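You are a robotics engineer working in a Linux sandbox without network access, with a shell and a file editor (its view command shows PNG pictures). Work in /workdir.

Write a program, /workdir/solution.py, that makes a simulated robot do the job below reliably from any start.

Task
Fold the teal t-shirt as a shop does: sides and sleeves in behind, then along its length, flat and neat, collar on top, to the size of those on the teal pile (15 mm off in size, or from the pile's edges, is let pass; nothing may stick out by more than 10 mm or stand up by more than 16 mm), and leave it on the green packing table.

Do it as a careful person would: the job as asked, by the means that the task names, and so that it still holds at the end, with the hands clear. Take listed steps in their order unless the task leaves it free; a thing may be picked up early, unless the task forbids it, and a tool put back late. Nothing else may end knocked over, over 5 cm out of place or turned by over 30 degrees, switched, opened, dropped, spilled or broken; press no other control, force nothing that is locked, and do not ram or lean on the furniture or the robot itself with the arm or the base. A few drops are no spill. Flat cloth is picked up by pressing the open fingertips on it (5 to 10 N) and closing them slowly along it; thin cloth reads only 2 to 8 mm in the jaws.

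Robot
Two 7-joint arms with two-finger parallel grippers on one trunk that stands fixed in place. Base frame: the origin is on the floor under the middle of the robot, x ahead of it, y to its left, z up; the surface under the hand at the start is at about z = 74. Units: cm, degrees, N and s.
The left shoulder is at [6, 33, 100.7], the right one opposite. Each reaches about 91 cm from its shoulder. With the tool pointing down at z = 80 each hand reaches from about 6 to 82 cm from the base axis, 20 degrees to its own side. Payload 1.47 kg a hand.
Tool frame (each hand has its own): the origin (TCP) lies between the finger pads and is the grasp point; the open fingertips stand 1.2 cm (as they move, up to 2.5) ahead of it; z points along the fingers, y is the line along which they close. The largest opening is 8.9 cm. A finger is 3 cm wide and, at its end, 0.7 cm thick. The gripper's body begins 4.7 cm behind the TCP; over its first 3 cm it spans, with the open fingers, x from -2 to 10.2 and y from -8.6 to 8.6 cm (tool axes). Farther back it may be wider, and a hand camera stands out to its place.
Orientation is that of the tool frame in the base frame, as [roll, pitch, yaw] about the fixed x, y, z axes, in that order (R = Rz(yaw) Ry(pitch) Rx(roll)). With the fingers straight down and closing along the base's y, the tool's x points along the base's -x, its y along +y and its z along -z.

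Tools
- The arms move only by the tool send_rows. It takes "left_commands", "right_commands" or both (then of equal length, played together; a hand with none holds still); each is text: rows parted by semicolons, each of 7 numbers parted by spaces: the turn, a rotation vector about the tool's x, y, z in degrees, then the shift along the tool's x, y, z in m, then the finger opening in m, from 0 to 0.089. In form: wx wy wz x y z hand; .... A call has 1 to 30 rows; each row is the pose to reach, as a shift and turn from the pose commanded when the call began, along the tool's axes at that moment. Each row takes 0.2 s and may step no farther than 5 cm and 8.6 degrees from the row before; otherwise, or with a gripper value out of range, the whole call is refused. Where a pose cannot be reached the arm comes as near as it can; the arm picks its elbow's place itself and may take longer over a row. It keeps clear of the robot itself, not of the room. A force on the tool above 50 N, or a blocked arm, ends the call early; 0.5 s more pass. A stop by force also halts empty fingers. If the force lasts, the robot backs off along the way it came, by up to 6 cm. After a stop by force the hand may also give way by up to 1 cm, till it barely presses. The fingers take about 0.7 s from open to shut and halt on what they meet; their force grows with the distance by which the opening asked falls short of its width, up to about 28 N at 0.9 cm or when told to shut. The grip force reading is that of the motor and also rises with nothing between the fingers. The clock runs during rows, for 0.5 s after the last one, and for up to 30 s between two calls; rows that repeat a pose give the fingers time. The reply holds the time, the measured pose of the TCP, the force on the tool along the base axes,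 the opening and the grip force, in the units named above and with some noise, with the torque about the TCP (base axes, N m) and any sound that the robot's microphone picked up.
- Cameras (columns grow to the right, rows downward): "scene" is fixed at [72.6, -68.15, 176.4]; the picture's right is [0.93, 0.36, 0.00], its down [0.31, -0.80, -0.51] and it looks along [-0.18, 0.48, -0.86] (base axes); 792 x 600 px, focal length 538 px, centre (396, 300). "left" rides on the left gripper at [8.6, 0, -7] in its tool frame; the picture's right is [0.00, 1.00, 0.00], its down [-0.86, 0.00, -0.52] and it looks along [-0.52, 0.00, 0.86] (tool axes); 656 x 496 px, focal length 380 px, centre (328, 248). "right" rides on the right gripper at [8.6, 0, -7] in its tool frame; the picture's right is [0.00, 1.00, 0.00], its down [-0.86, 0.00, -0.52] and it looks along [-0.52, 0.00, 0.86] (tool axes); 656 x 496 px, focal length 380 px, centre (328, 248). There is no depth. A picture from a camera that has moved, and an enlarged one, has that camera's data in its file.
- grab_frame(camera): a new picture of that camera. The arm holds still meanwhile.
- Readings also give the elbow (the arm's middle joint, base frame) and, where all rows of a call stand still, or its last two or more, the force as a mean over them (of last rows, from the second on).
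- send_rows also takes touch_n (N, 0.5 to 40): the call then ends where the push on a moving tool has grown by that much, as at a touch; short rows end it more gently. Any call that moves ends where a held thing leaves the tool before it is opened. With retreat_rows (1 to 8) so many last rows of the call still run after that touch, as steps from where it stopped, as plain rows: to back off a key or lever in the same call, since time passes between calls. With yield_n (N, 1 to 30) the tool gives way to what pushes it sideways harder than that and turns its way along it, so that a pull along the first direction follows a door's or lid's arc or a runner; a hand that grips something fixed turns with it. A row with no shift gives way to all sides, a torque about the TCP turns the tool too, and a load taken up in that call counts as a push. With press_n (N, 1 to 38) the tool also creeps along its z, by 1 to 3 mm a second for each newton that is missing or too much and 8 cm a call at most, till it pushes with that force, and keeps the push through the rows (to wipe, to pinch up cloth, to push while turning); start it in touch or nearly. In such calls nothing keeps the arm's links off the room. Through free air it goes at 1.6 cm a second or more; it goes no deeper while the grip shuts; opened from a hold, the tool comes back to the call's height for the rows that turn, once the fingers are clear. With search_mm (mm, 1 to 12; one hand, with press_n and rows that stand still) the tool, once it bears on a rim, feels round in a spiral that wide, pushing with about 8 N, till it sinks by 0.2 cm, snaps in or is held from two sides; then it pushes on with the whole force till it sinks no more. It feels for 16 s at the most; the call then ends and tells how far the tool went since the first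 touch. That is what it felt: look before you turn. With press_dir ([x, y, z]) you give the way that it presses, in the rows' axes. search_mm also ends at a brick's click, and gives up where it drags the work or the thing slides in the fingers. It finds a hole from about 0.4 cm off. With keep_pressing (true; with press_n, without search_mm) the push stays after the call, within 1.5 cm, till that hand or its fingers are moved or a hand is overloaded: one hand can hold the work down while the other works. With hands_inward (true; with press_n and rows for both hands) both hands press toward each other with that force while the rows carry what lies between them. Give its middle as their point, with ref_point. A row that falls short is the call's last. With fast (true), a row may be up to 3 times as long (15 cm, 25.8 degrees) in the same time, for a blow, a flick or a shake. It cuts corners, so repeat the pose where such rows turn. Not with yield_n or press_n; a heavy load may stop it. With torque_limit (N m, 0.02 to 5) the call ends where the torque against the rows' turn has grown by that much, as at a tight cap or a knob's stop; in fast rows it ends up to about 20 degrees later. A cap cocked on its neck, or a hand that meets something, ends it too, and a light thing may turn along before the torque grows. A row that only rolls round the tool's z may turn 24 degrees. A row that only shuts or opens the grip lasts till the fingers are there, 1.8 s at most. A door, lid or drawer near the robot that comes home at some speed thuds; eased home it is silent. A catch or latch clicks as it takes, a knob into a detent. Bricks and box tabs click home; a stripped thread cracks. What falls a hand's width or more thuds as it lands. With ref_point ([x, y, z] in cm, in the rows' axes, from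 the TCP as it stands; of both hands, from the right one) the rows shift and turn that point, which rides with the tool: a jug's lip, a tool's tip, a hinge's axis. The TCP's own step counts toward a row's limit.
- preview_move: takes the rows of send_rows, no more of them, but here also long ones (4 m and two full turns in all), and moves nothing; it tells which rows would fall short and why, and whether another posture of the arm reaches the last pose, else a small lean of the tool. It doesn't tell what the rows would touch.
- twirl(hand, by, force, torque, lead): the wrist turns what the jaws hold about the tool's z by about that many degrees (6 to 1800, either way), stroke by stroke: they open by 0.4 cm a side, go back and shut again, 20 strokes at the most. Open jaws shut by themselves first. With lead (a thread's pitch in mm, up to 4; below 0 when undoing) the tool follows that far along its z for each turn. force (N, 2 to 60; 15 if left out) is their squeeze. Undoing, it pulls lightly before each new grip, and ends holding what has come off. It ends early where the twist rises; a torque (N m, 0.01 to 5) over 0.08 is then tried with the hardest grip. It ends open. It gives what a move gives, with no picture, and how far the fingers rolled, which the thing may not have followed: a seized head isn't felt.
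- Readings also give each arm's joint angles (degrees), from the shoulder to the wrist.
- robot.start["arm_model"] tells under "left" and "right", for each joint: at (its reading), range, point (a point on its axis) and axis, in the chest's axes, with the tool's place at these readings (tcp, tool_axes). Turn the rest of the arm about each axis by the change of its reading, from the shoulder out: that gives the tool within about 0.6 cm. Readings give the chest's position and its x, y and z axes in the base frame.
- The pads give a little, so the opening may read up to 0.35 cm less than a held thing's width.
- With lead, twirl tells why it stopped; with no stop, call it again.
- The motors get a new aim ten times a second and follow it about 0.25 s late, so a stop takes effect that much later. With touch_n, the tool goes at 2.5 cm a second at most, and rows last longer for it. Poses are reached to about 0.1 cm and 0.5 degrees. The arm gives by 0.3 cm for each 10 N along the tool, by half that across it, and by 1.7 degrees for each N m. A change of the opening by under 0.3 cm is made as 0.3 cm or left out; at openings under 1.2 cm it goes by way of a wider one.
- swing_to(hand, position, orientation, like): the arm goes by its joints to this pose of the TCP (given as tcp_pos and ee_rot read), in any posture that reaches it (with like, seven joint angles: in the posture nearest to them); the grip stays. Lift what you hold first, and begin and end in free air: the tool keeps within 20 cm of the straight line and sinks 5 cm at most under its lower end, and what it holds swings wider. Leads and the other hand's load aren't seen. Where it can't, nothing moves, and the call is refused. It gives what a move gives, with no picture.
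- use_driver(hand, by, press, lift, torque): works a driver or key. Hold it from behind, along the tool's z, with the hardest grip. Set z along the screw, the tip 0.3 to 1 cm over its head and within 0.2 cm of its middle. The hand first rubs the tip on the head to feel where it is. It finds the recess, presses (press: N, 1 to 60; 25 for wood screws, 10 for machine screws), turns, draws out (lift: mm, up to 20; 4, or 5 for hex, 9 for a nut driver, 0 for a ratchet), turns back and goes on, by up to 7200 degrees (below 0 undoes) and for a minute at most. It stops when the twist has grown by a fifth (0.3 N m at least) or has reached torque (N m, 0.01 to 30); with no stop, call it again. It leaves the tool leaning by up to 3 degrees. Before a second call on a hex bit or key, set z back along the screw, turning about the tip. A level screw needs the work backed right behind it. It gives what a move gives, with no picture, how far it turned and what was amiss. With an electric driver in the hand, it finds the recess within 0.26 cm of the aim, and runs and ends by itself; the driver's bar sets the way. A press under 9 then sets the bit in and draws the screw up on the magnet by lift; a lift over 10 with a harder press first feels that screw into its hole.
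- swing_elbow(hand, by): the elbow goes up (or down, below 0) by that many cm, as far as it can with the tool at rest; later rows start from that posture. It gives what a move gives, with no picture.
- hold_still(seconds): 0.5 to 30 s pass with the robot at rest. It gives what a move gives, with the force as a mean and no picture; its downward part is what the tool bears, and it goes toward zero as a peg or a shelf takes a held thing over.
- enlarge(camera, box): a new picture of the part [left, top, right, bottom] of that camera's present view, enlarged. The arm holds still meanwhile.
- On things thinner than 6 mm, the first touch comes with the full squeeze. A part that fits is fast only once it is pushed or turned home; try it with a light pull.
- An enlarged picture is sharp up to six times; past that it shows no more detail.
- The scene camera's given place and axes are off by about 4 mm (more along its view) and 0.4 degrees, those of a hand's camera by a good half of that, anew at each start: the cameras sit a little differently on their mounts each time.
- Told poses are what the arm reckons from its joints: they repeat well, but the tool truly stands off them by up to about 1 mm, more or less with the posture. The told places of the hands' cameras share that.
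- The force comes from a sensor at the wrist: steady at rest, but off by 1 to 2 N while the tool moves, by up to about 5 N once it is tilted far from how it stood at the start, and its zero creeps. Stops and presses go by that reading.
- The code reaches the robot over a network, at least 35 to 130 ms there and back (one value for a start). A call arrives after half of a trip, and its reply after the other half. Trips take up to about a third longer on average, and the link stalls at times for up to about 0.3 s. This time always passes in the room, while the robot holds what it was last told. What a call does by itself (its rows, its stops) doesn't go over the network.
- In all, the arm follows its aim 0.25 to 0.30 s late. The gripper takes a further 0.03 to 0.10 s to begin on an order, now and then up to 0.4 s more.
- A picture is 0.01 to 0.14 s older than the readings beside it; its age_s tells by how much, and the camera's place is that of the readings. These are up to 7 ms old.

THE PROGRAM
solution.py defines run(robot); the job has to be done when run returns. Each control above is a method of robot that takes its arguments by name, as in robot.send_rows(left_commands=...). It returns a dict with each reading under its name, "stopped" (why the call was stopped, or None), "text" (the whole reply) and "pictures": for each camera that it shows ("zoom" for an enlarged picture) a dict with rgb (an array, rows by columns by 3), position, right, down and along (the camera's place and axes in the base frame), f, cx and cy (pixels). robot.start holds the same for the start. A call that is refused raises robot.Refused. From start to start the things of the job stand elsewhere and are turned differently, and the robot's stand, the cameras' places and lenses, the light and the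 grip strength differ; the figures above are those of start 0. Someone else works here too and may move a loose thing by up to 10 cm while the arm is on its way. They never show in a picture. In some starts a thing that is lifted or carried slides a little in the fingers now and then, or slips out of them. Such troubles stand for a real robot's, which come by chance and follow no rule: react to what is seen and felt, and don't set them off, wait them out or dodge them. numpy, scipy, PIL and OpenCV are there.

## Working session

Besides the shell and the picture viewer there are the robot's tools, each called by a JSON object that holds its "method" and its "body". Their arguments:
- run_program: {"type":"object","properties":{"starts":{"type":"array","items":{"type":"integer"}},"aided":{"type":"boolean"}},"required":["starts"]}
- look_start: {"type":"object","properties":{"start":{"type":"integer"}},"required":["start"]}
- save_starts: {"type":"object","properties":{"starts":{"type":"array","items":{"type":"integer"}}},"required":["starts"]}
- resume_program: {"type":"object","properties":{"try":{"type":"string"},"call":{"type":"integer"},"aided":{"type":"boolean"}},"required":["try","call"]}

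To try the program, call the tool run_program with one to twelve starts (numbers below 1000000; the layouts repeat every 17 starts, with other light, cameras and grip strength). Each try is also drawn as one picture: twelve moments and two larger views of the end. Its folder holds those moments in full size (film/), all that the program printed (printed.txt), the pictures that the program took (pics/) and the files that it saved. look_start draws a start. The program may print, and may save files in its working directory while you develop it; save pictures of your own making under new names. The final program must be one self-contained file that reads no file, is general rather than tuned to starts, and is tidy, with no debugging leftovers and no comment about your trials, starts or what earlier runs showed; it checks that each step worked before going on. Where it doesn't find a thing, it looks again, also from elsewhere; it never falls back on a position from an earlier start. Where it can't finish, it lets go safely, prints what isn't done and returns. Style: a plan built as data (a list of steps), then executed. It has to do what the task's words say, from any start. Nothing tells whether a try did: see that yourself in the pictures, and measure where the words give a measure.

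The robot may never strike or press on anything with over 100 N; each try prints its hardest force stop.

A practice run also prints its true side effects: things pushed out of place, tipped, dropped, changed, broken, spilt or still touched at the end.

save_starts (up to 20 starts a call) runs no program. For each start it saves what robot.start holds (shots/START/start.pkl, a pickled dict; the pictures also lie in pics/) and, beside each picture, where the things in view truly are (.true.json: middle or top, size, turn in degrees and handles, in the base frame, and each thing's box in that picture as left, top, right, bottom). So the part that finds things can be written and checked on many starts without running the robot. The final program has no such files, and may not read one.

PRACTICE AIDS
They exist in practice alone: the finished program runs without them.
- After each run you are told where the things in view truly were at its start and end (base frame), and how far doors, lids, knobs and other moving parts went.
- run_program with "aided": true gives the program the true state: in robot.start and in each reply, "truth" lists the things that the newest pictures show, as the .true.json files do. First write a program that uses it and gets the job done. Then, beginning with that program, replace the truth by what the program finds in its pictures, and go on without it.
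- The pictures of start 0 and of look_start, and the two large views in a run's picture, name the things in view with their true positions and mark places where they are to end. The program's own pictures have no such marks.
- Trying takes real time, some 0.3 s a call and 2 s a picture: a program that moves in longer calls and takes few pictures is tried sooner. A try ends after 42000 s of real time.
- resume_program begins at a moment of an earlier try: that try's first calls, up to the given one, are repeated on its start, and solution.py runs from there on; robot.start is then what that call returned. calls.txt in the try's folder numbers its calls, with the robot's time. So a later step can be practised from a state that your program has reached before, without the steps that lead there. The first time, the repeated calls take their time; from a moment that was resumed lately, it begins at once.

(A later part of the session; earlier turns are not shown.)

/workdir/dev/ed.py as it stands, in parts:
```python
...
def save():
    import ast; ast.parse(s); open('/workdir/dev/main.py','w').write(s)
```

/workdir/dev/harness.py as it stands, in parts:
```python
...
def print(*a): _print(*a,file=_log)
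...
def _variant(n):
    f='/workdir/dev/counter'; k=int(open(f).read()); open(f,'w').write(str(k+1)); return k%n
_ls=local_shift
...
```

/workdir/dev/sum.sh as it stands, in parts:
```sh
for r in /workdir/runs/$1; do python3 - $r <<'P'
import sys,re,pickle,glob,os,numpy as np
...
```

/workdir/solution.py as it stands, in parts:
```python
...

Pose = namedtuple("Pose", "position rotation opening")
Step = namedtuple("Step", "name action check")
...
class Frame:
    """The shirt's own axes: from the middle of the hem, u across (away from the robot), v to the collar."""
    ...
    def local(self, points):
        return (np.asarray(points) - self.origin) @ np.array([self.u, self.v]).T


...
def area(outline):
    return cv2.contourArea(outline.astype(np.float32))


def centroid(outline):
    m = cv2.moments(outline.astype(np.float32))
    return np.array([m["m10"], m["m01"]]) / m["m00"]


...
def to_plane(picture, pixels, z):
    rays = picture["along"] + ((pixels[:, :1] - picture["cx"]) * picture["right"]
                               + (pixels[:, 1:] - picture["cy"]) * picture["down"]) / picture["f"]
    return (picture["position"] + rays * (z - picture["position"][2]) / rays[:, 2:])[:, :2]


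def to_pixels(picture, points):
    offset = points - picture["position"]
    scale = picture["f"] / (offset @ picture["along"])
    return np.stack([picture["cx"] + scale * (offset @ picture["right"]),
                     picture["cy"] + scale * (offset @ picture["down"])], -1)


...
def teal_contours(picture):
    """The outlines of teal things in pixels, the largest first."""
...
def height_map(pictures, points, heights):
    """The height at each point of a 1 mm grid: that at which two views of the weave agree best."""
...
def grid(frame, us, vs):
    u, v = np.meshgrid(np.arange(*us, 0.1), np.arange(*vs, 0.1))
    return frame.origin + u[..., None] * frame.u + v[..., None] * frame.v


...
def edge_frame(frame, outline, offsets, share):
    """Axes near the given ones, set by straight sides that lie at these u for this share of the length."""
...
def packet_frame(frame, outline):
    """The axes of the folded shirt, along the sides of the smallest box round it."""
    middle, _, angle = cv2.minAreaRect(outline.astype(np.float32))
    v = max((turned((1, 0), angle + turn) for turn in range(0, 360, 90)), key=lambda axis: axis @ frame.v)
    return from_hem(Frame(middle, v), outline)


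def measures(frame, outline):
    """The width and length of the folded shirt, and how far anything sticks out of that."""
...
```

{"method": "run_program", "body": {"starts": [2001,2002,2003,2004,2005,2006,2007,2008,2009,2010,2011,2012]}}

```text
start 2001: the program ran to its end; ended at 133 s after 79 calls; force stops 0; side effects: none; picture: runs/034_start2001/film.png
truly, at the start (base frame, cm): green packing table top [52.5, 8.0, 74.0], turned 90.0 degrees; teal t-shirt middle [47.7, 13.5, 74.2], its own corners (two of the hem, then the upper outer ends) [[61.7, -7.8, 74.2], [31.6, -6.2, 74.3], [25.3, 24.8, 74.3], [71.3, 22.4, 74.3]], the middle of its top edge [48.7, 31.5, 74.2], 100% lying open; folded teal t-shirt middle [38.5, -24.0, 77.0], turned -80.0 degrees; folded teal t-shirt middle [38.9, -23.1, 75.0], turned -82.0 degrees; yellow polishing cloth middle [68.5, 55.1, 76.3], its own corners [[65.3, 56.3, 74.7], [66.2, 48.7, 74.1], [70.3, 59.1, 78.3], [73.0, 68.9, 73.7]], 22% lying open
truly, at the end (base frame, cm): green packing table top [52.5, 8.0, 74.0], turned 90.0 degrees; teal t-shirt middle [41.4, 3.1, 75.0], its own corners (two of the hem, then the upper outer ends) [[44.9, -7.4, 75.1], [36.9, -6.8, 75.3], [45.2, 2.7, 75.4], [37.3, 2.7, 74.8]], the middle of its top edge [41.6, -5.7, 74.6], 30% lying open; folded teal t-shirt middle [38.5, -24.0, 77.0], turned -80.0 degrees; folded teal t-shirt middle [38.9, -23.1, 75.0], turned -82.0 degrees; white laundry tub middle [67.8, -34.8, 78.2], turned -90.0 degrees
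Those on the pile measure 17.4 x 18.9 cm.
The shirt measures 17.6 x 18.8 cm; it sticks out by 0.7 cm at most.
The shirt is folded.

start 2002: the program ran to its end; ended at 125 s after 79 calls; force stops 0; side effects: none; picture: runs/034_start2002/film.png
truly, at the start (base frame, cm): green packing table top [52.5, 8.0, 74.0], turned 90.0 degrees; teal t-shirt middle [47.7, 12.5, 74.2], its own corners (two of the hem, then the upper outer ends) [[31.2, 31.9, 74.2], [61.3, 34.1, 74.3], [71.4, 4.1, 74.3], [25.5, 0.8, 74.3]], the middle of its top edge [49.0, -5.4, 74.2], 100% lying open; yellow polishing cloth middle [68.5, 55.1, 76.3], its own corners [[65.3, 56.3, 74.7], [66.2, 48.7, 74.1], [70.3, 59.1, 78.3], [73.0, 68.9, 73.7]], 22% lying open; folded teal t-shirt middle [34.6, -24.7, 77.0], turned -88.0 degrees; folded teal t-shirt middle [35.2, -24.2, 75.0], turned -91.0 degrees; white laundry tub middle [65.2, -31.4, 78.2], turned -83.0 degrees
truly, at the end (base frame, cm): green packing table top [52.5, 8.0, 74.0], turned 90.0 degrees; teal t-shirt middle [41.8, 21.0, 75.0], its own corners (two of the hem, then the upper outer ends) [[36.7, 31.9, 75.2], [45.0, 31.7, 75.6], [37.0, 22.2, 75.1], [44.2, 21.5, 75.0]], the middle of its top edge [42.9, 29.0, 74.6], 30% lying open; folded teal t-shirt middle [34.6, -24.7, 77.0], turned -88.0 degrees; folded teal t-shirt middle [35.2, -24.2, 75.0], turned -91.0 degrees; white laundry tub middle [65.2, -31.4, 78.2], turned -83.0 degrees
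Those on the pile measure 17.5 x 19.0 cm.
The shirt measures 17.4 x 19.2 cm; it sticks out by 0.9 cm at most.
The shirt is folded.

start 2003: the program ran to its end; ended at 154 s after 95 calls; force stops 0; side effects: none; picture: runs/034_start2003/film.png
truly, at the start (base frame, cm): green packing table top [52.4, 8.0, 74.0], turned 90.0 degrees; teal t-shirt middle [47.7, 12.6, 74.2], its own corners (two of the hem, then the upper outer ends) [[33.8, 33.9, 74.2], [63.9, 32.1, 74.3], [70.1, 1.1, 74.3], [24.1, 3.8, 74.3]], the middle of its top edge [46.6, -5.4, 74.2], 100% lying open; folded teal t-shirt middle [33.9, -23.9, 77.0], turned -87.0 degrees; folded teal t-shirt middle [34.5, -23.4, 75.0], turned -90.0 degrees; white laundry tub middle [69.0, -31.4, 78.2], turned -95.0 degrees; yellow polishing cloth middle [68.5, 55.1, 76.3], its own corners [[65.3, 56.4, 74.7], [66.2, 48.8, 74.1], [70.3, 59.1, 78.3], [73.0, 69.0, 73.7]], 22% lying open
truly, at the end (base frame, cm): green packing table top [52.4, 8.0, 74.0], turned 90.0 degrees; teal t-shirt middle [42.6, 21.0, 75.0], its own corners (two of the hem, then the upper outer ends) [[37.2, 32.3, 75.2], [48.5, 31.1, 75.5], [39.2, 21.7, 74.5], [46.8, 21.4, 75.1]], the middle of its top edge [43.5, 29.3, 74.6], 32% lying open; folded teal t-shirt middle [33.9, -23.9, 77.0], turned -87.0 degrees; folded teal t-shirt middle [34.5, -23.4, 75.0], turned -90.0 degrees; white laundry tub middle [69.0, -31.4, 78.2], turned -95.0 degrees
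Those on the pile measure 17.5 x 18.9 cm.
Looking again: the shirt does not lie as it was seen.
The shirt measures 18.6 x 19.3 cm; it sticks out by 0.7 cm at most.
The shirt is folded.

start 2004: the program ran to its end; ended at 126 s after 79 calls; force stops 0; side effects: none; picture: runs/034_start2004/film.png
truly, at the start (base frame, cm): green packing table top [52.4, 8.0, 74.0], turned 90.0 degrees; teal t-shirt middle [47.7, 12.6, 74.2], its own corners (two of the hem, then the upper outer ends) [[33.7, 33.8, 74.2], [63.8, 32.2, 74.3], [70.2, 1.3, 74.3], [24.2, 3.6, 74.3]], the middle of its top edge [46.8, -5.4, 74.2], 100% lying open; yellow polishing cloth middle [68.5, 55.1, 76.3], its own corners [[65.3, 56.4, 74.7], [66.2, 48.8, 74.1], [70.3, 59.1, 78.3], [73.0, 69.0, 73.7]], 22% lying open; folded teal t-shirt middle [32.9, -25.6, 77.0], turned -88.0 degrees; folded teal t-shirt middle [33.5, -25.1, 75.0], turned -91.0 degrees; white laundry tub middle [65.7, -27.4, 78.2], turned -88.0 degrees
truly, at the end (base frame, cm): green packing table top [52.4, 8.0, 74.0], turned 90.0 degrees; teal t-shirt middle [42.2, 21.2, 75.0], its own corners (two of the hem, then the upper outer ends) [[38.4, 32.1, 75.1], [46.4, 31.8, 75.2], [38.1, 22.8, 74.9], [46.4, 22.2, 75.3]], the middle of its top edge [43.5, 29.4, 74.6], 31% lying open; folded teal t-shirt middle [32.9, -25.6, 77.0], turned -88.0 degrees; folded teal t-shirt middle [33.5, -25.1, 75.0], turned -91.0 degrees; white laundry tub middle [65.7, -27.4, 78.2], turned -88.0 degrees
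Those on the pile measure 17.4 x 19.0 cm.
The shirt measures 17.7 x 19.3 cm; it sticks out by 0.6 cm at most.
The shirt is folded.

start 2005: the program ran to its end; ended at 131 s after 79 calls; force stops 0; side effects: none; picture: runs/034_start2005/film.png
truly, at the start (base frame, cm): green packing table top [52.4, 8.0, 74.0], turned 90.0 degrees; teal t-shirt middle [47.7, 13.5, 74.2], its own corners (two of the hem, then the upper outer ends) [[61.0, -8.2, 74.2], [31.0, -5.7, 74.3], [25.6, 25.5, 74.3], [71.5, 21.7, 74.3]], the middle of its top edge [49.2, 31.4, 74.2], 100% lying open; folded teal t-shirt middle [37.2, -23.3, 77.0], turned -94.0 degrees; folded teal t-shirt middle [37.8, -22.8, 75.0], turned -97.0 degrees; white laundry tub middle [68.4, -26.9, 78.2], turned -98.0 degrees; yellow polishing cloth middle [68.5, 55.1, 76.3], its own corners [[65.3, 56.4, 74.7], [66.2, 48.8, 74.1], [70.3, 59.1, 78.3], [73.0, 69.0, 73.7]], 22% lying open
truly, at the end (base frame, cm): green packing table top [52.4, 8.0, 74.0], turned 90.0 degrees; teal t-shirt middle [41.6, 2.9, 75.0], its own corners (two of the hem, then the upper outer ends) [[43.6, -6.6, 75.0], [37.0, -7.1, 75.2], [45.9, 1.5, 75.5], [37.9, -1.3, 74.8]], the middle of its top edge [41.6, -5.8, 74.6], 30% lying open; folded teal t-shirt middle [37.2, -23.3, 77.0], turned -94.0 degrees; folded teal t-shirt middle [37.8, -22.8, 75.0], turned -97.0 degrees; white laundry tub middle [68.4, -26.9, 78.2], turned -98.0 degrees
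Those on the pile measure 17.4 x 18.9 cm.
The shirt measures 17.5 x 18.5 cm; it sticks out by 0.8 cm at most.
The shirt is folded.

start 2006: the program ran to its end; ended at 135 s after 79 calls; force stops 0; side effects: none; picture: runs/034_start2006/film.png
truly, at the start (base frame, cm): green packing table top [52.5, 8.0, 74.0], turned 90.0 degrees; teal t-shirt middle [47.7, 12.5, 74.2], its own corners (two of the hem, then the upper outer ends) [[34.4, 34.2, 74.2], [64.4, 31.7, 74.3], [69.8, 0.5, 74.3], [23.9, 4.4, 74.3]], the middle of its top edge [46.1, -5.4, 74.2], 100% lying open; yellow polishing cloth middle [68.5, 55.1, 76.3], its own corners [[65.3, 56.3, 74.7], [66.2, 48.7, 74.1], [70.3, 59.1, 78.3], [73.0, 68.9, 73.7]], 22% lying open; folded teal t-shirt middle [37.1, -25.9, 77.0], turned -77.0 degrees; folded teal t-shirt middle [37.5, -25.0, 75.0], turned -80.0 degrees
truly, at the end (base frame, cm): green packing table top [52.5, 8.0, 74.0], turned 90.0 degrees; teal t-shirt middle [42.0, 20.7, 75.0], its own corners (two of the hem, then the upper outer ends) [[36.9, 30.9, 75.2], [45.2, 30.5, 75.4], [37.8, 23.4, 74.8], [46.6, 21.9, 75.4]], the middle of its top edge [42.5, 29.4, 74.6], 30% lying open; folded teal t-shirt middle [37.1, -25.9, 77.0], turned -77.0 degrees; folded teal t-shirt middle [37.5, -25.0, 75.0], turned -80.0 degrees; white laundry tub middle [68.3, -32.9, 78.2], turned -95.0 degrees
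Those on the pile measure 17.5 x 18.9 cm.
The shirt measures 17.6 x 18.2 cm; it sticks out by 0.7 cm at most.
The shirt is folded.

start 2007: the program ran to its end; ended at 126 s after 79 calls; force stops 0; side effects: none; picture: runs/034_start2007/film.png
truly, at the start (base frame, cm): green packing table top [52.5, 8.0, 74.0], turned 90.0 degrees; teal t-shirt middle [47.7, 13.5, 74.2], its own corners (two of the hem, then the upper outer ends) [[63.5, -6.4, 74.2], [33.5, -7.6, 74.3], [24.3, 22.7, 74.3], [70.3, 24.5, 74.3]], the middle of its top edge [47.0, 31.5, 74.2], 100% lying open; folded teal t-shirt middle [36.7, -23.6, 77.0], turned -89.0 degrees; white laundry tub middle [63.9, -28.4, 78.2], turned -85.0 degrees; yellow polishing cloth middle [68.5, 55.1, 76.3], its own corners [[65.3, 56.3, 74.7], [66.2, 48.7, 74.1], [70.3, 59.1, 78.3], [73.0, 68.9, 73.7]], 22% lying open; folded teal t-shirt middle [37.3, -23.1, 75.0], turned -91.0 degrees
truly, at the end (base frame, cm): green packing table top [52.5, 8.0, 74.0], turned 90.0 degrees; teal t-shirt middle [41.3, 3.2, 75.0], its own corners (two of the hem, then the upper outer ends) [[44.6, -7.6, 75.6], [36.7, -7.0, 75.1], [44.9, 3.1, 75.3], [36.6, 2.1, 74.9]], the middle of its top edge [41.0, -5.0, 74.6], 30% lying open; folded teal t-shirt middle [36.7, -23.6, 77.0], turned -89.0 degrees; folded teal t-shirt middle [37.3, -23.1, 75.0], turned -91.0 degrees; white laundry tub middle [63.9, -28.4, 78.2], turned -85.0 degrees
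Those on the pile measure 17.5 x 18.9 cm.
The shirt measures 17.6 x 18.9 cm; it sticks out by 0.7 cm at most.
The shirt is folded.

start 2008: the program ran to its end; ended at 130 s after 79 calls; force stops 0; side effects: none; picture: runs/034_start2008/film.png
truly, at the start (base frame, cm): green packing table top [52.4, 8.0, 74.0], turned 90.0 degrees; teal t-shirt middle [47.7, 12.6, 74.2], its own corners (two of the hem, then the upper outer ends) [[31.3, 31.9, 74.2], [61.3, 34.0, 74.3], [71.4, 4.0, 74.3], [25.5, 0.8, 74.3]], the middle of its top edge [49.0, -5.4, 74.2], 100% lying open; folded teal t-shirt middle [35.6, -23.6, 77.0], turned -99.0 degrees; folded teal t-shirt middle [36.0, -23.2, 75.0], turned -102.0 degrees; yellow polishing cloth middle [68.5, 55.1, 76.3], its own corners [[65.3, 56.4, 74.7], [66.2, 48.8, 74.1], [70.3, 59.1, 78.3], [73.0, 69.0, 73.7]], 22% lying open; white laundry tub middle [65.3, -27.5, 78.2], turned -96.0 degrees
truly, at the end (base frame, cm): green packing table top [52.4, 8.0, 74.0], turned 90.0 degrees; teal t-shirt middle [42.0, 20.7, 75.0], its own corners (two of the hem, then the upper outer ends) [[37.8, 30.9, 75.6], [45.6, 30.6, 75.5], [38.9, 23.4, 74.5], [45.8, 21.7, 75.4]], the middle of its top edge [41.9, 29.2, 74.6], 30% lying open; folded teal t-shirt middle [35.6, -23.6, 77.0], turned -99.0 degrees; folded teal t-shirt middle [36.0, -23.2, 75.0], turned -102.0 degrees; white laundry tub middle [65.3, -27.5, 78.2], turned -96.0 degrees
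Those on the pile measure 17.5 x 19.0 cm.
The shirt measures 17.7 x 18.6 cm; it sticks out by 0.6 cm at most.
The shirt is folded.

start 2009: the program ran to its end; ended at 146 s after 88 calls; force stops 0; side effects: none; picture: runs/034_start2009/film.png
truly, at the start (base frame, cm): green packing table top [57.5, 8.0, 74.0], turned 90.0 degrees; teal t-shirt middle [52.7, 13.5, 74.2], its own corners (two of the hem, then the upper outer ends) [[66.6, -7.9, 74.2], [36.5, -6.1, 74.3], [30.3, 25.0, 74.3], [76.3, 22.2, 74.3]], the middle of its top edge [53.8, 31.5, 74.2], 100% lying open; folded teal t-shirt middle [42.0, -23.2, 77.0], turned -92.0 degrees; folded teal t-shirt middle [42.5, -22.7, 75.0], turned -95.0 degrees
truly, at the end (base frame, cm): green packing table top [57.5, 8.0, 74.0], turned 90.0 degrees; teal t-shirt middle [41.1, 3.2, 75.0], its own corners (two of the hem, then the upper outer ends) [[43.1, -6.7, 75.0], [36.2, -7.1, 75.1], [44.9, 2.5, 75.6], [36.4, 1.0, 74.9]], the middle of its top edge [40.2, -5.1, 74.6], 30% lying open; folded teal t-shirt middle [42.0, -23.2, 77.0], turned -92.0 degrees; folded teal t-shirt middle [42.5, -22.7, 75.0], turned -95.0 degrees; white laundry tub middle [72.2, -31.6, 78.2], turned -91.0 degrees
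Those on the pile measure 17.5 x 19.0 cm.
The shirt measures 17.5 x 18.9 cm; it sticks out by 0.3 cm at most.
The shirt is folded.

start 2010: the program ran to its end; ended at 132 s after 79 calls; force stops 0; side effects: none; picture: runs/034_start2010/film.png
truly, at the start (base frame, cm): green packing table top [52.5, 8.0, 74.0], turned 90.0 degrees; teal t-shirt middle [47.7, 12.5, 74.2], its own corners (two of the hem, then the upper outer ends) [[33.3, 33.5, 74.2], [63.4, 32.6, 74.3], [70.4, 1.7, 74.3], [24.4, 3.1, 74.3]], the middle of its top edge [47.1, -5.5, 74.2], 100% lying open; yellow polishing cloth middle [68.5, 55.1, 76.3], its own corners [[65.3, 56.3, 74.7], [66.2, 48.7, 74.1], [70.3, 59.1, 78.3], [73.0, 68.9, 73.7]], 22% lying open; folded teal t-shirt middle [35.7, -23.9, 77.0], turned -92.0 degrees; folded teal t-shirt middle [36.2, -23.4, 75.0], turned -94.0 degrees
truly, at the end (base frame, cm): green packing table top [52.5, 8.0, 74.0], turned 90.0 degrees; teal t-shirt middle [42.0, 20.9, 75.0], its own corners (two of the hem, then the upper outer ends) [[37.4, 31.5, 75.5], [44.8, 30.6, 75.5], [38.4, 23.3, 74.7], [45.6, 21.5, 75.8]], the middle of its top edge [42.4, 29.0, 74.6], 29% lying open; folded teal t-shirt middle [35.7, -23.9, 77.0], turned -92.0 degrees; folded teal t-shirt middle [36.2, -23.4, 75.0], turned -94.0 degrees; white laundry tub middle [66.5, -27.6, 78.2], turned -76.0 degrees
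Those on the pile measure 17.5 x 19.0 cm.
The shirt measures 17.7 x 18.9 cm; it sticks out by 0.8 cm at most.
The shirt is folded.

start 2011: the program ran to its end; ended at 132 s after 79 calls; force stops 0; side effects: none; picture: runs/034_start2011/film.png
truly, at the start (base frame, cm): green packing table top [52.4, 8.0, 74.0], turned 90.0 degrees; teal t-shirt middle [47.7, 13.5, 74.2], its own corners (two of the hem, then the upper outer ends) [[61.5, -7.9, 74.2], [31.5, -6.1, 74.3], [25.3, 25.0, 74.3], [71.3, 22.2, 74.3]], the middle of its top edge [48.8, 31.5, 74.2], 100% lying open; folded teal t-shirt middle [36.9, -24.3, 77.0], turned -83.0 degrees; folded teal t-shirt middle [37.4, -23.4, 75.0], turned -85.0 degrees; white laundry tub middle [66.3, -25.9, 78.2], turned -84.0 degrees; yellow polishing cloth middle [68.5, 55.1, 76.3], its own corners [[65.3, 56.4, 74.7], [66.2, 48.8, 74.1], [70.3, 59.1, 78.3], [73.0, 69.0, 73.7]], 22% lying open
truly, at the end (base frame, cm): green packing table top [52.4, 8.0, 74.0], turned 90.0 degrees; teal t-shirt middle [41.6, 3.1, 75.0], its own corners (two of the hem, then the upper outer ends) [[46.4, -8.0, 75.2], [37.7, -7.5, 75.6], [45.6, 2.2, 75.5], [38.3, 2.5, 74.5]], the middle of its top edge [41.2, -5.0, 74.6], 30% lying open; folded teal t-shirt middle [36.9, -24.3, 77.0], turned -83.0 degrees; folded teal t-shirt middle [37.4, -23.4, 75.0], turned -85.0 degrees; white laundry tub middle [66.3, -25.9, 78.2], turned -84.0 degrees
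Those on the pile measure 17.5 x 19.0 cm.
The shirt measures 18.2 x 19.6 cm; it sticks out by 0.5 cm at most.
The shirt is folded.

start 2012: the program ran to its end; ended at 136 s after 79 calls; force stops 0; side effects: none; picture: runs/034_start2012/film.png
truly, at the start (base frame, cm): green packing table top [52.4, 8.0, 74.0], turned 90.0 degrees; teal t-shirt middle [47.7, 13.5, 74.2], its own corners (two of the hem, then the upper outer ends) [[63.6, -6.3, 74.2], [33.5, -7.6, 74.3], [24.2, 22.6, 74.3], [70.2, 24.6, 74.3]], the middle of its top edge [46.9, 31.5, 74.2], 100% lying open; folded teal t-shirt middle [39.7, -23.3, 77.0], turned -85.0 degrees; folded teal t-shirt middle [40.3, -22.7, 75.0], turned -88.0 degrees; white laundry tub middle [68.3, -29.2, 78.2], turned -91.0 degrees; yellow polishing cloth middle [68.5, 55.1, 76.3], its own corners [[65.3, 56.4, 74.7], [66.2, 48.8, 74.1], [70.3, 59.1, 78.3], [73.0, 69.0, 73.7]], 22% lying open
truly, at the end (base frame, cm): green packing table top [52.4, 8.0, 74.0], turned 90.0 degrees; teal t-shirt middle [41.5, 3.0, 75.0], its own corners (two of the hem, then the upper outer ends) [[45.1, -8.1, 75.5], [36.6, -7.9, 75.5], [45.3, 2.4, 75.5], [36.9, 2.9, 74.8]], the middle of its top edge [41.6, -5.2, 74.6], 31% lying open; folded teal t-shirt middle [39.7, -23.3, 77.0], turned -85.0 degrees; folded teal t-shirt middle [40.3, -22.7, 75.0], turned -88.0 degrees; white laundry tub middle [68.3, -29.2, 78.2], turned -91.0 degrees
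Those on the pile measure 17.5 x 18.9 cm.
The shirt measures 18.2 x 19.5 cm; it sticks out by 0.4 cm at most.
The shirt is folded.
```

```bash
cd /workdir; cp solution.py dev/sol_034.py; cat > dev/ev.py <<'E'
import sys,glob,json,os; sys.path[:0]=['/workdir/dev']
import numpy as np, cv2, main as S
from PIL import Image
def load(f):
    p={k:np.array(v) if isinstance(v,list) else v for k,v in json.load(open(f[:-4]+'.json')).items()}; p['rgb']=np.array(Image.open(f).convert('RGB')); return p
def biggest(p,z):
    os_=[S.to_plane(p,c,z) for c in S.teal_contours(p)]; return min(os_,key=lambda o:np.linalg.norm(S.centroid(o)-(41.5,12)))
out=[];strips=[]
for run in sorted(sum((glob.glob('/workdir/runs/'+a) for a in sys.argv[1:]),[])):
    fs=sorted(glob.glob(run+'/pics/*_left.png')); P=[load(f) for f in fs]
    pair=[p for p in P if 105<p['position'][2]<110][-2:]; high=[p for p in P if p['position'][2]>120]
    ol=biggest(high[-1],75.2); F=S.packet_frame(S.Frame((0,0),(0,1 if S.centroid(ol)[1]<12 else -1)),ol)
    G=S.grid(F,(-11.5,11.5),(-3,22)); H=S.height_map(pair,G,np.arange(73.,79.6,.1))
    Z=cv2.medianBlur(np.where(np.isnan(H),74.3,H).astype(np.float32),5)
    w,l,o=S.measures(F,ol); L=F.local(ol); u,v=np.meshgrid(np.arange(-11.5,11.5,.1),np.arange(-3,22,.1))
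    ins=(np.abs(u)<w/2-.9)&(v>1)&(v<l-1); top=cv2.morphologyEx(Z,cv2.MORPH_OPEN,np.ones((9,9),np.uint8))[ins].max(); med=np.median(Z[ins])
    print(os.path.basename(run),f'body {w:.1f}x{l:.1f} box {np.ptp(L[:,0]):.1f}x{np.ptp(L[:,1]):.1f} out {o:.1f} median {med-74:.1f} up {top-med:.1f}')
    k=1.3; G2=cv2.resize(G,None,fx=k,fy=k); p=high[-1] if '-w' in sys.argv else pair[0]
    ims=[cv2.remap(p['rgb'],(S.to_pixels(p,np.dstack([G2,np.full(G2.shape[:2],75.4)]))-.5).astype(np.float32),None,cv2.INTER_CUBIC) for p in [p]]
    im=np.clip(ims[0]*(150/np.percentile(ims[0][...,1],70)),0,255).astype(np.uint8); cv2.putText(im,os.path.basename(run),(3,12),0,.45,(255,255,0),1); out.append(im)
    p=[p for p in high if 560<S.area(biggest(p,74.6))<800][-1]; F2=S.edge_frame(F,biggest(p,74.6),[-8.6,8.6],.87); G=S.grid(F2,(-11.5,11.5),(-2.5,41))
    im=cv2.remap(p['rgb'],(S.to_pixels(p,np.dstack([G,np.full(G.shape[:2],75.)]))-.5).astype(np.float32),None,cv2.INTER_CUBIC)
    im=np.clip(im*(150/np.percentile(im[...,1],70)),0,255).astype(np.uint8); cv2.putText(im,os.path.basename(run),(3,12),0,.45,(255,255,0),1); strips.append(im)
for name,o in(('end',out),('strip',strips)):
    n=min(6,len(o)); o+=[o[0]*0]*(-len(o)%n); Image.fromarray(np.vstack([np.hstack(o[i:i+n]) for i in range(0,len(o),n)])).save(f'/workdir/pics/{name}.png')
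E
python3 dev/ev.py '034_*' -w
```

```text
034_start2001 body 17.6x18.8 box 18.6x19.2 out 0.7 median 2.1 up 0.6
034_start2002 body 17.5x19.3 box 18.9x19.7 out 0.9 median 1.8 up 2.4
034_start2003 body 18.7x19.3 box 20.0x19.6 out 0.7 median 1.6 up 0.8
034_start2004 body 17.8x19.3 box 18.6x19.7 out 0.6 median 1.8 up 2.8
034_start2005 body 17.6x18.6 box 18.7x18.9 out 0.8 median 2.2 up 0.6
034_start2006 body 17.6x18.3 box 19.0x18.7 out 0.7 median 2.0 up 0.7
034_start2007 body 17.6x18.9 box 18.6x19.4 out 0.7 median 1.8 up 0.8
034_start2008 body 17.8x18.7 box 18.7x19.0 out 0.6 median 1.8 up 0.6
034_start2009 body 17.6x18.9 box 18.0x19.4 out 0.3 median 2.2 up 0.7
034_start2010 body 17.8x18.9 box 19.1x19.2 out 0.8 median 2.1 up 0.9
034_start2011 body 18.2x19.7 box 18.9x20.1 out 0.5 median 2.4 up 0.8
034_start2012 body 18.3x19.6 box 18.8x19.9 out 0.4 median 1.9 up 3.0
```

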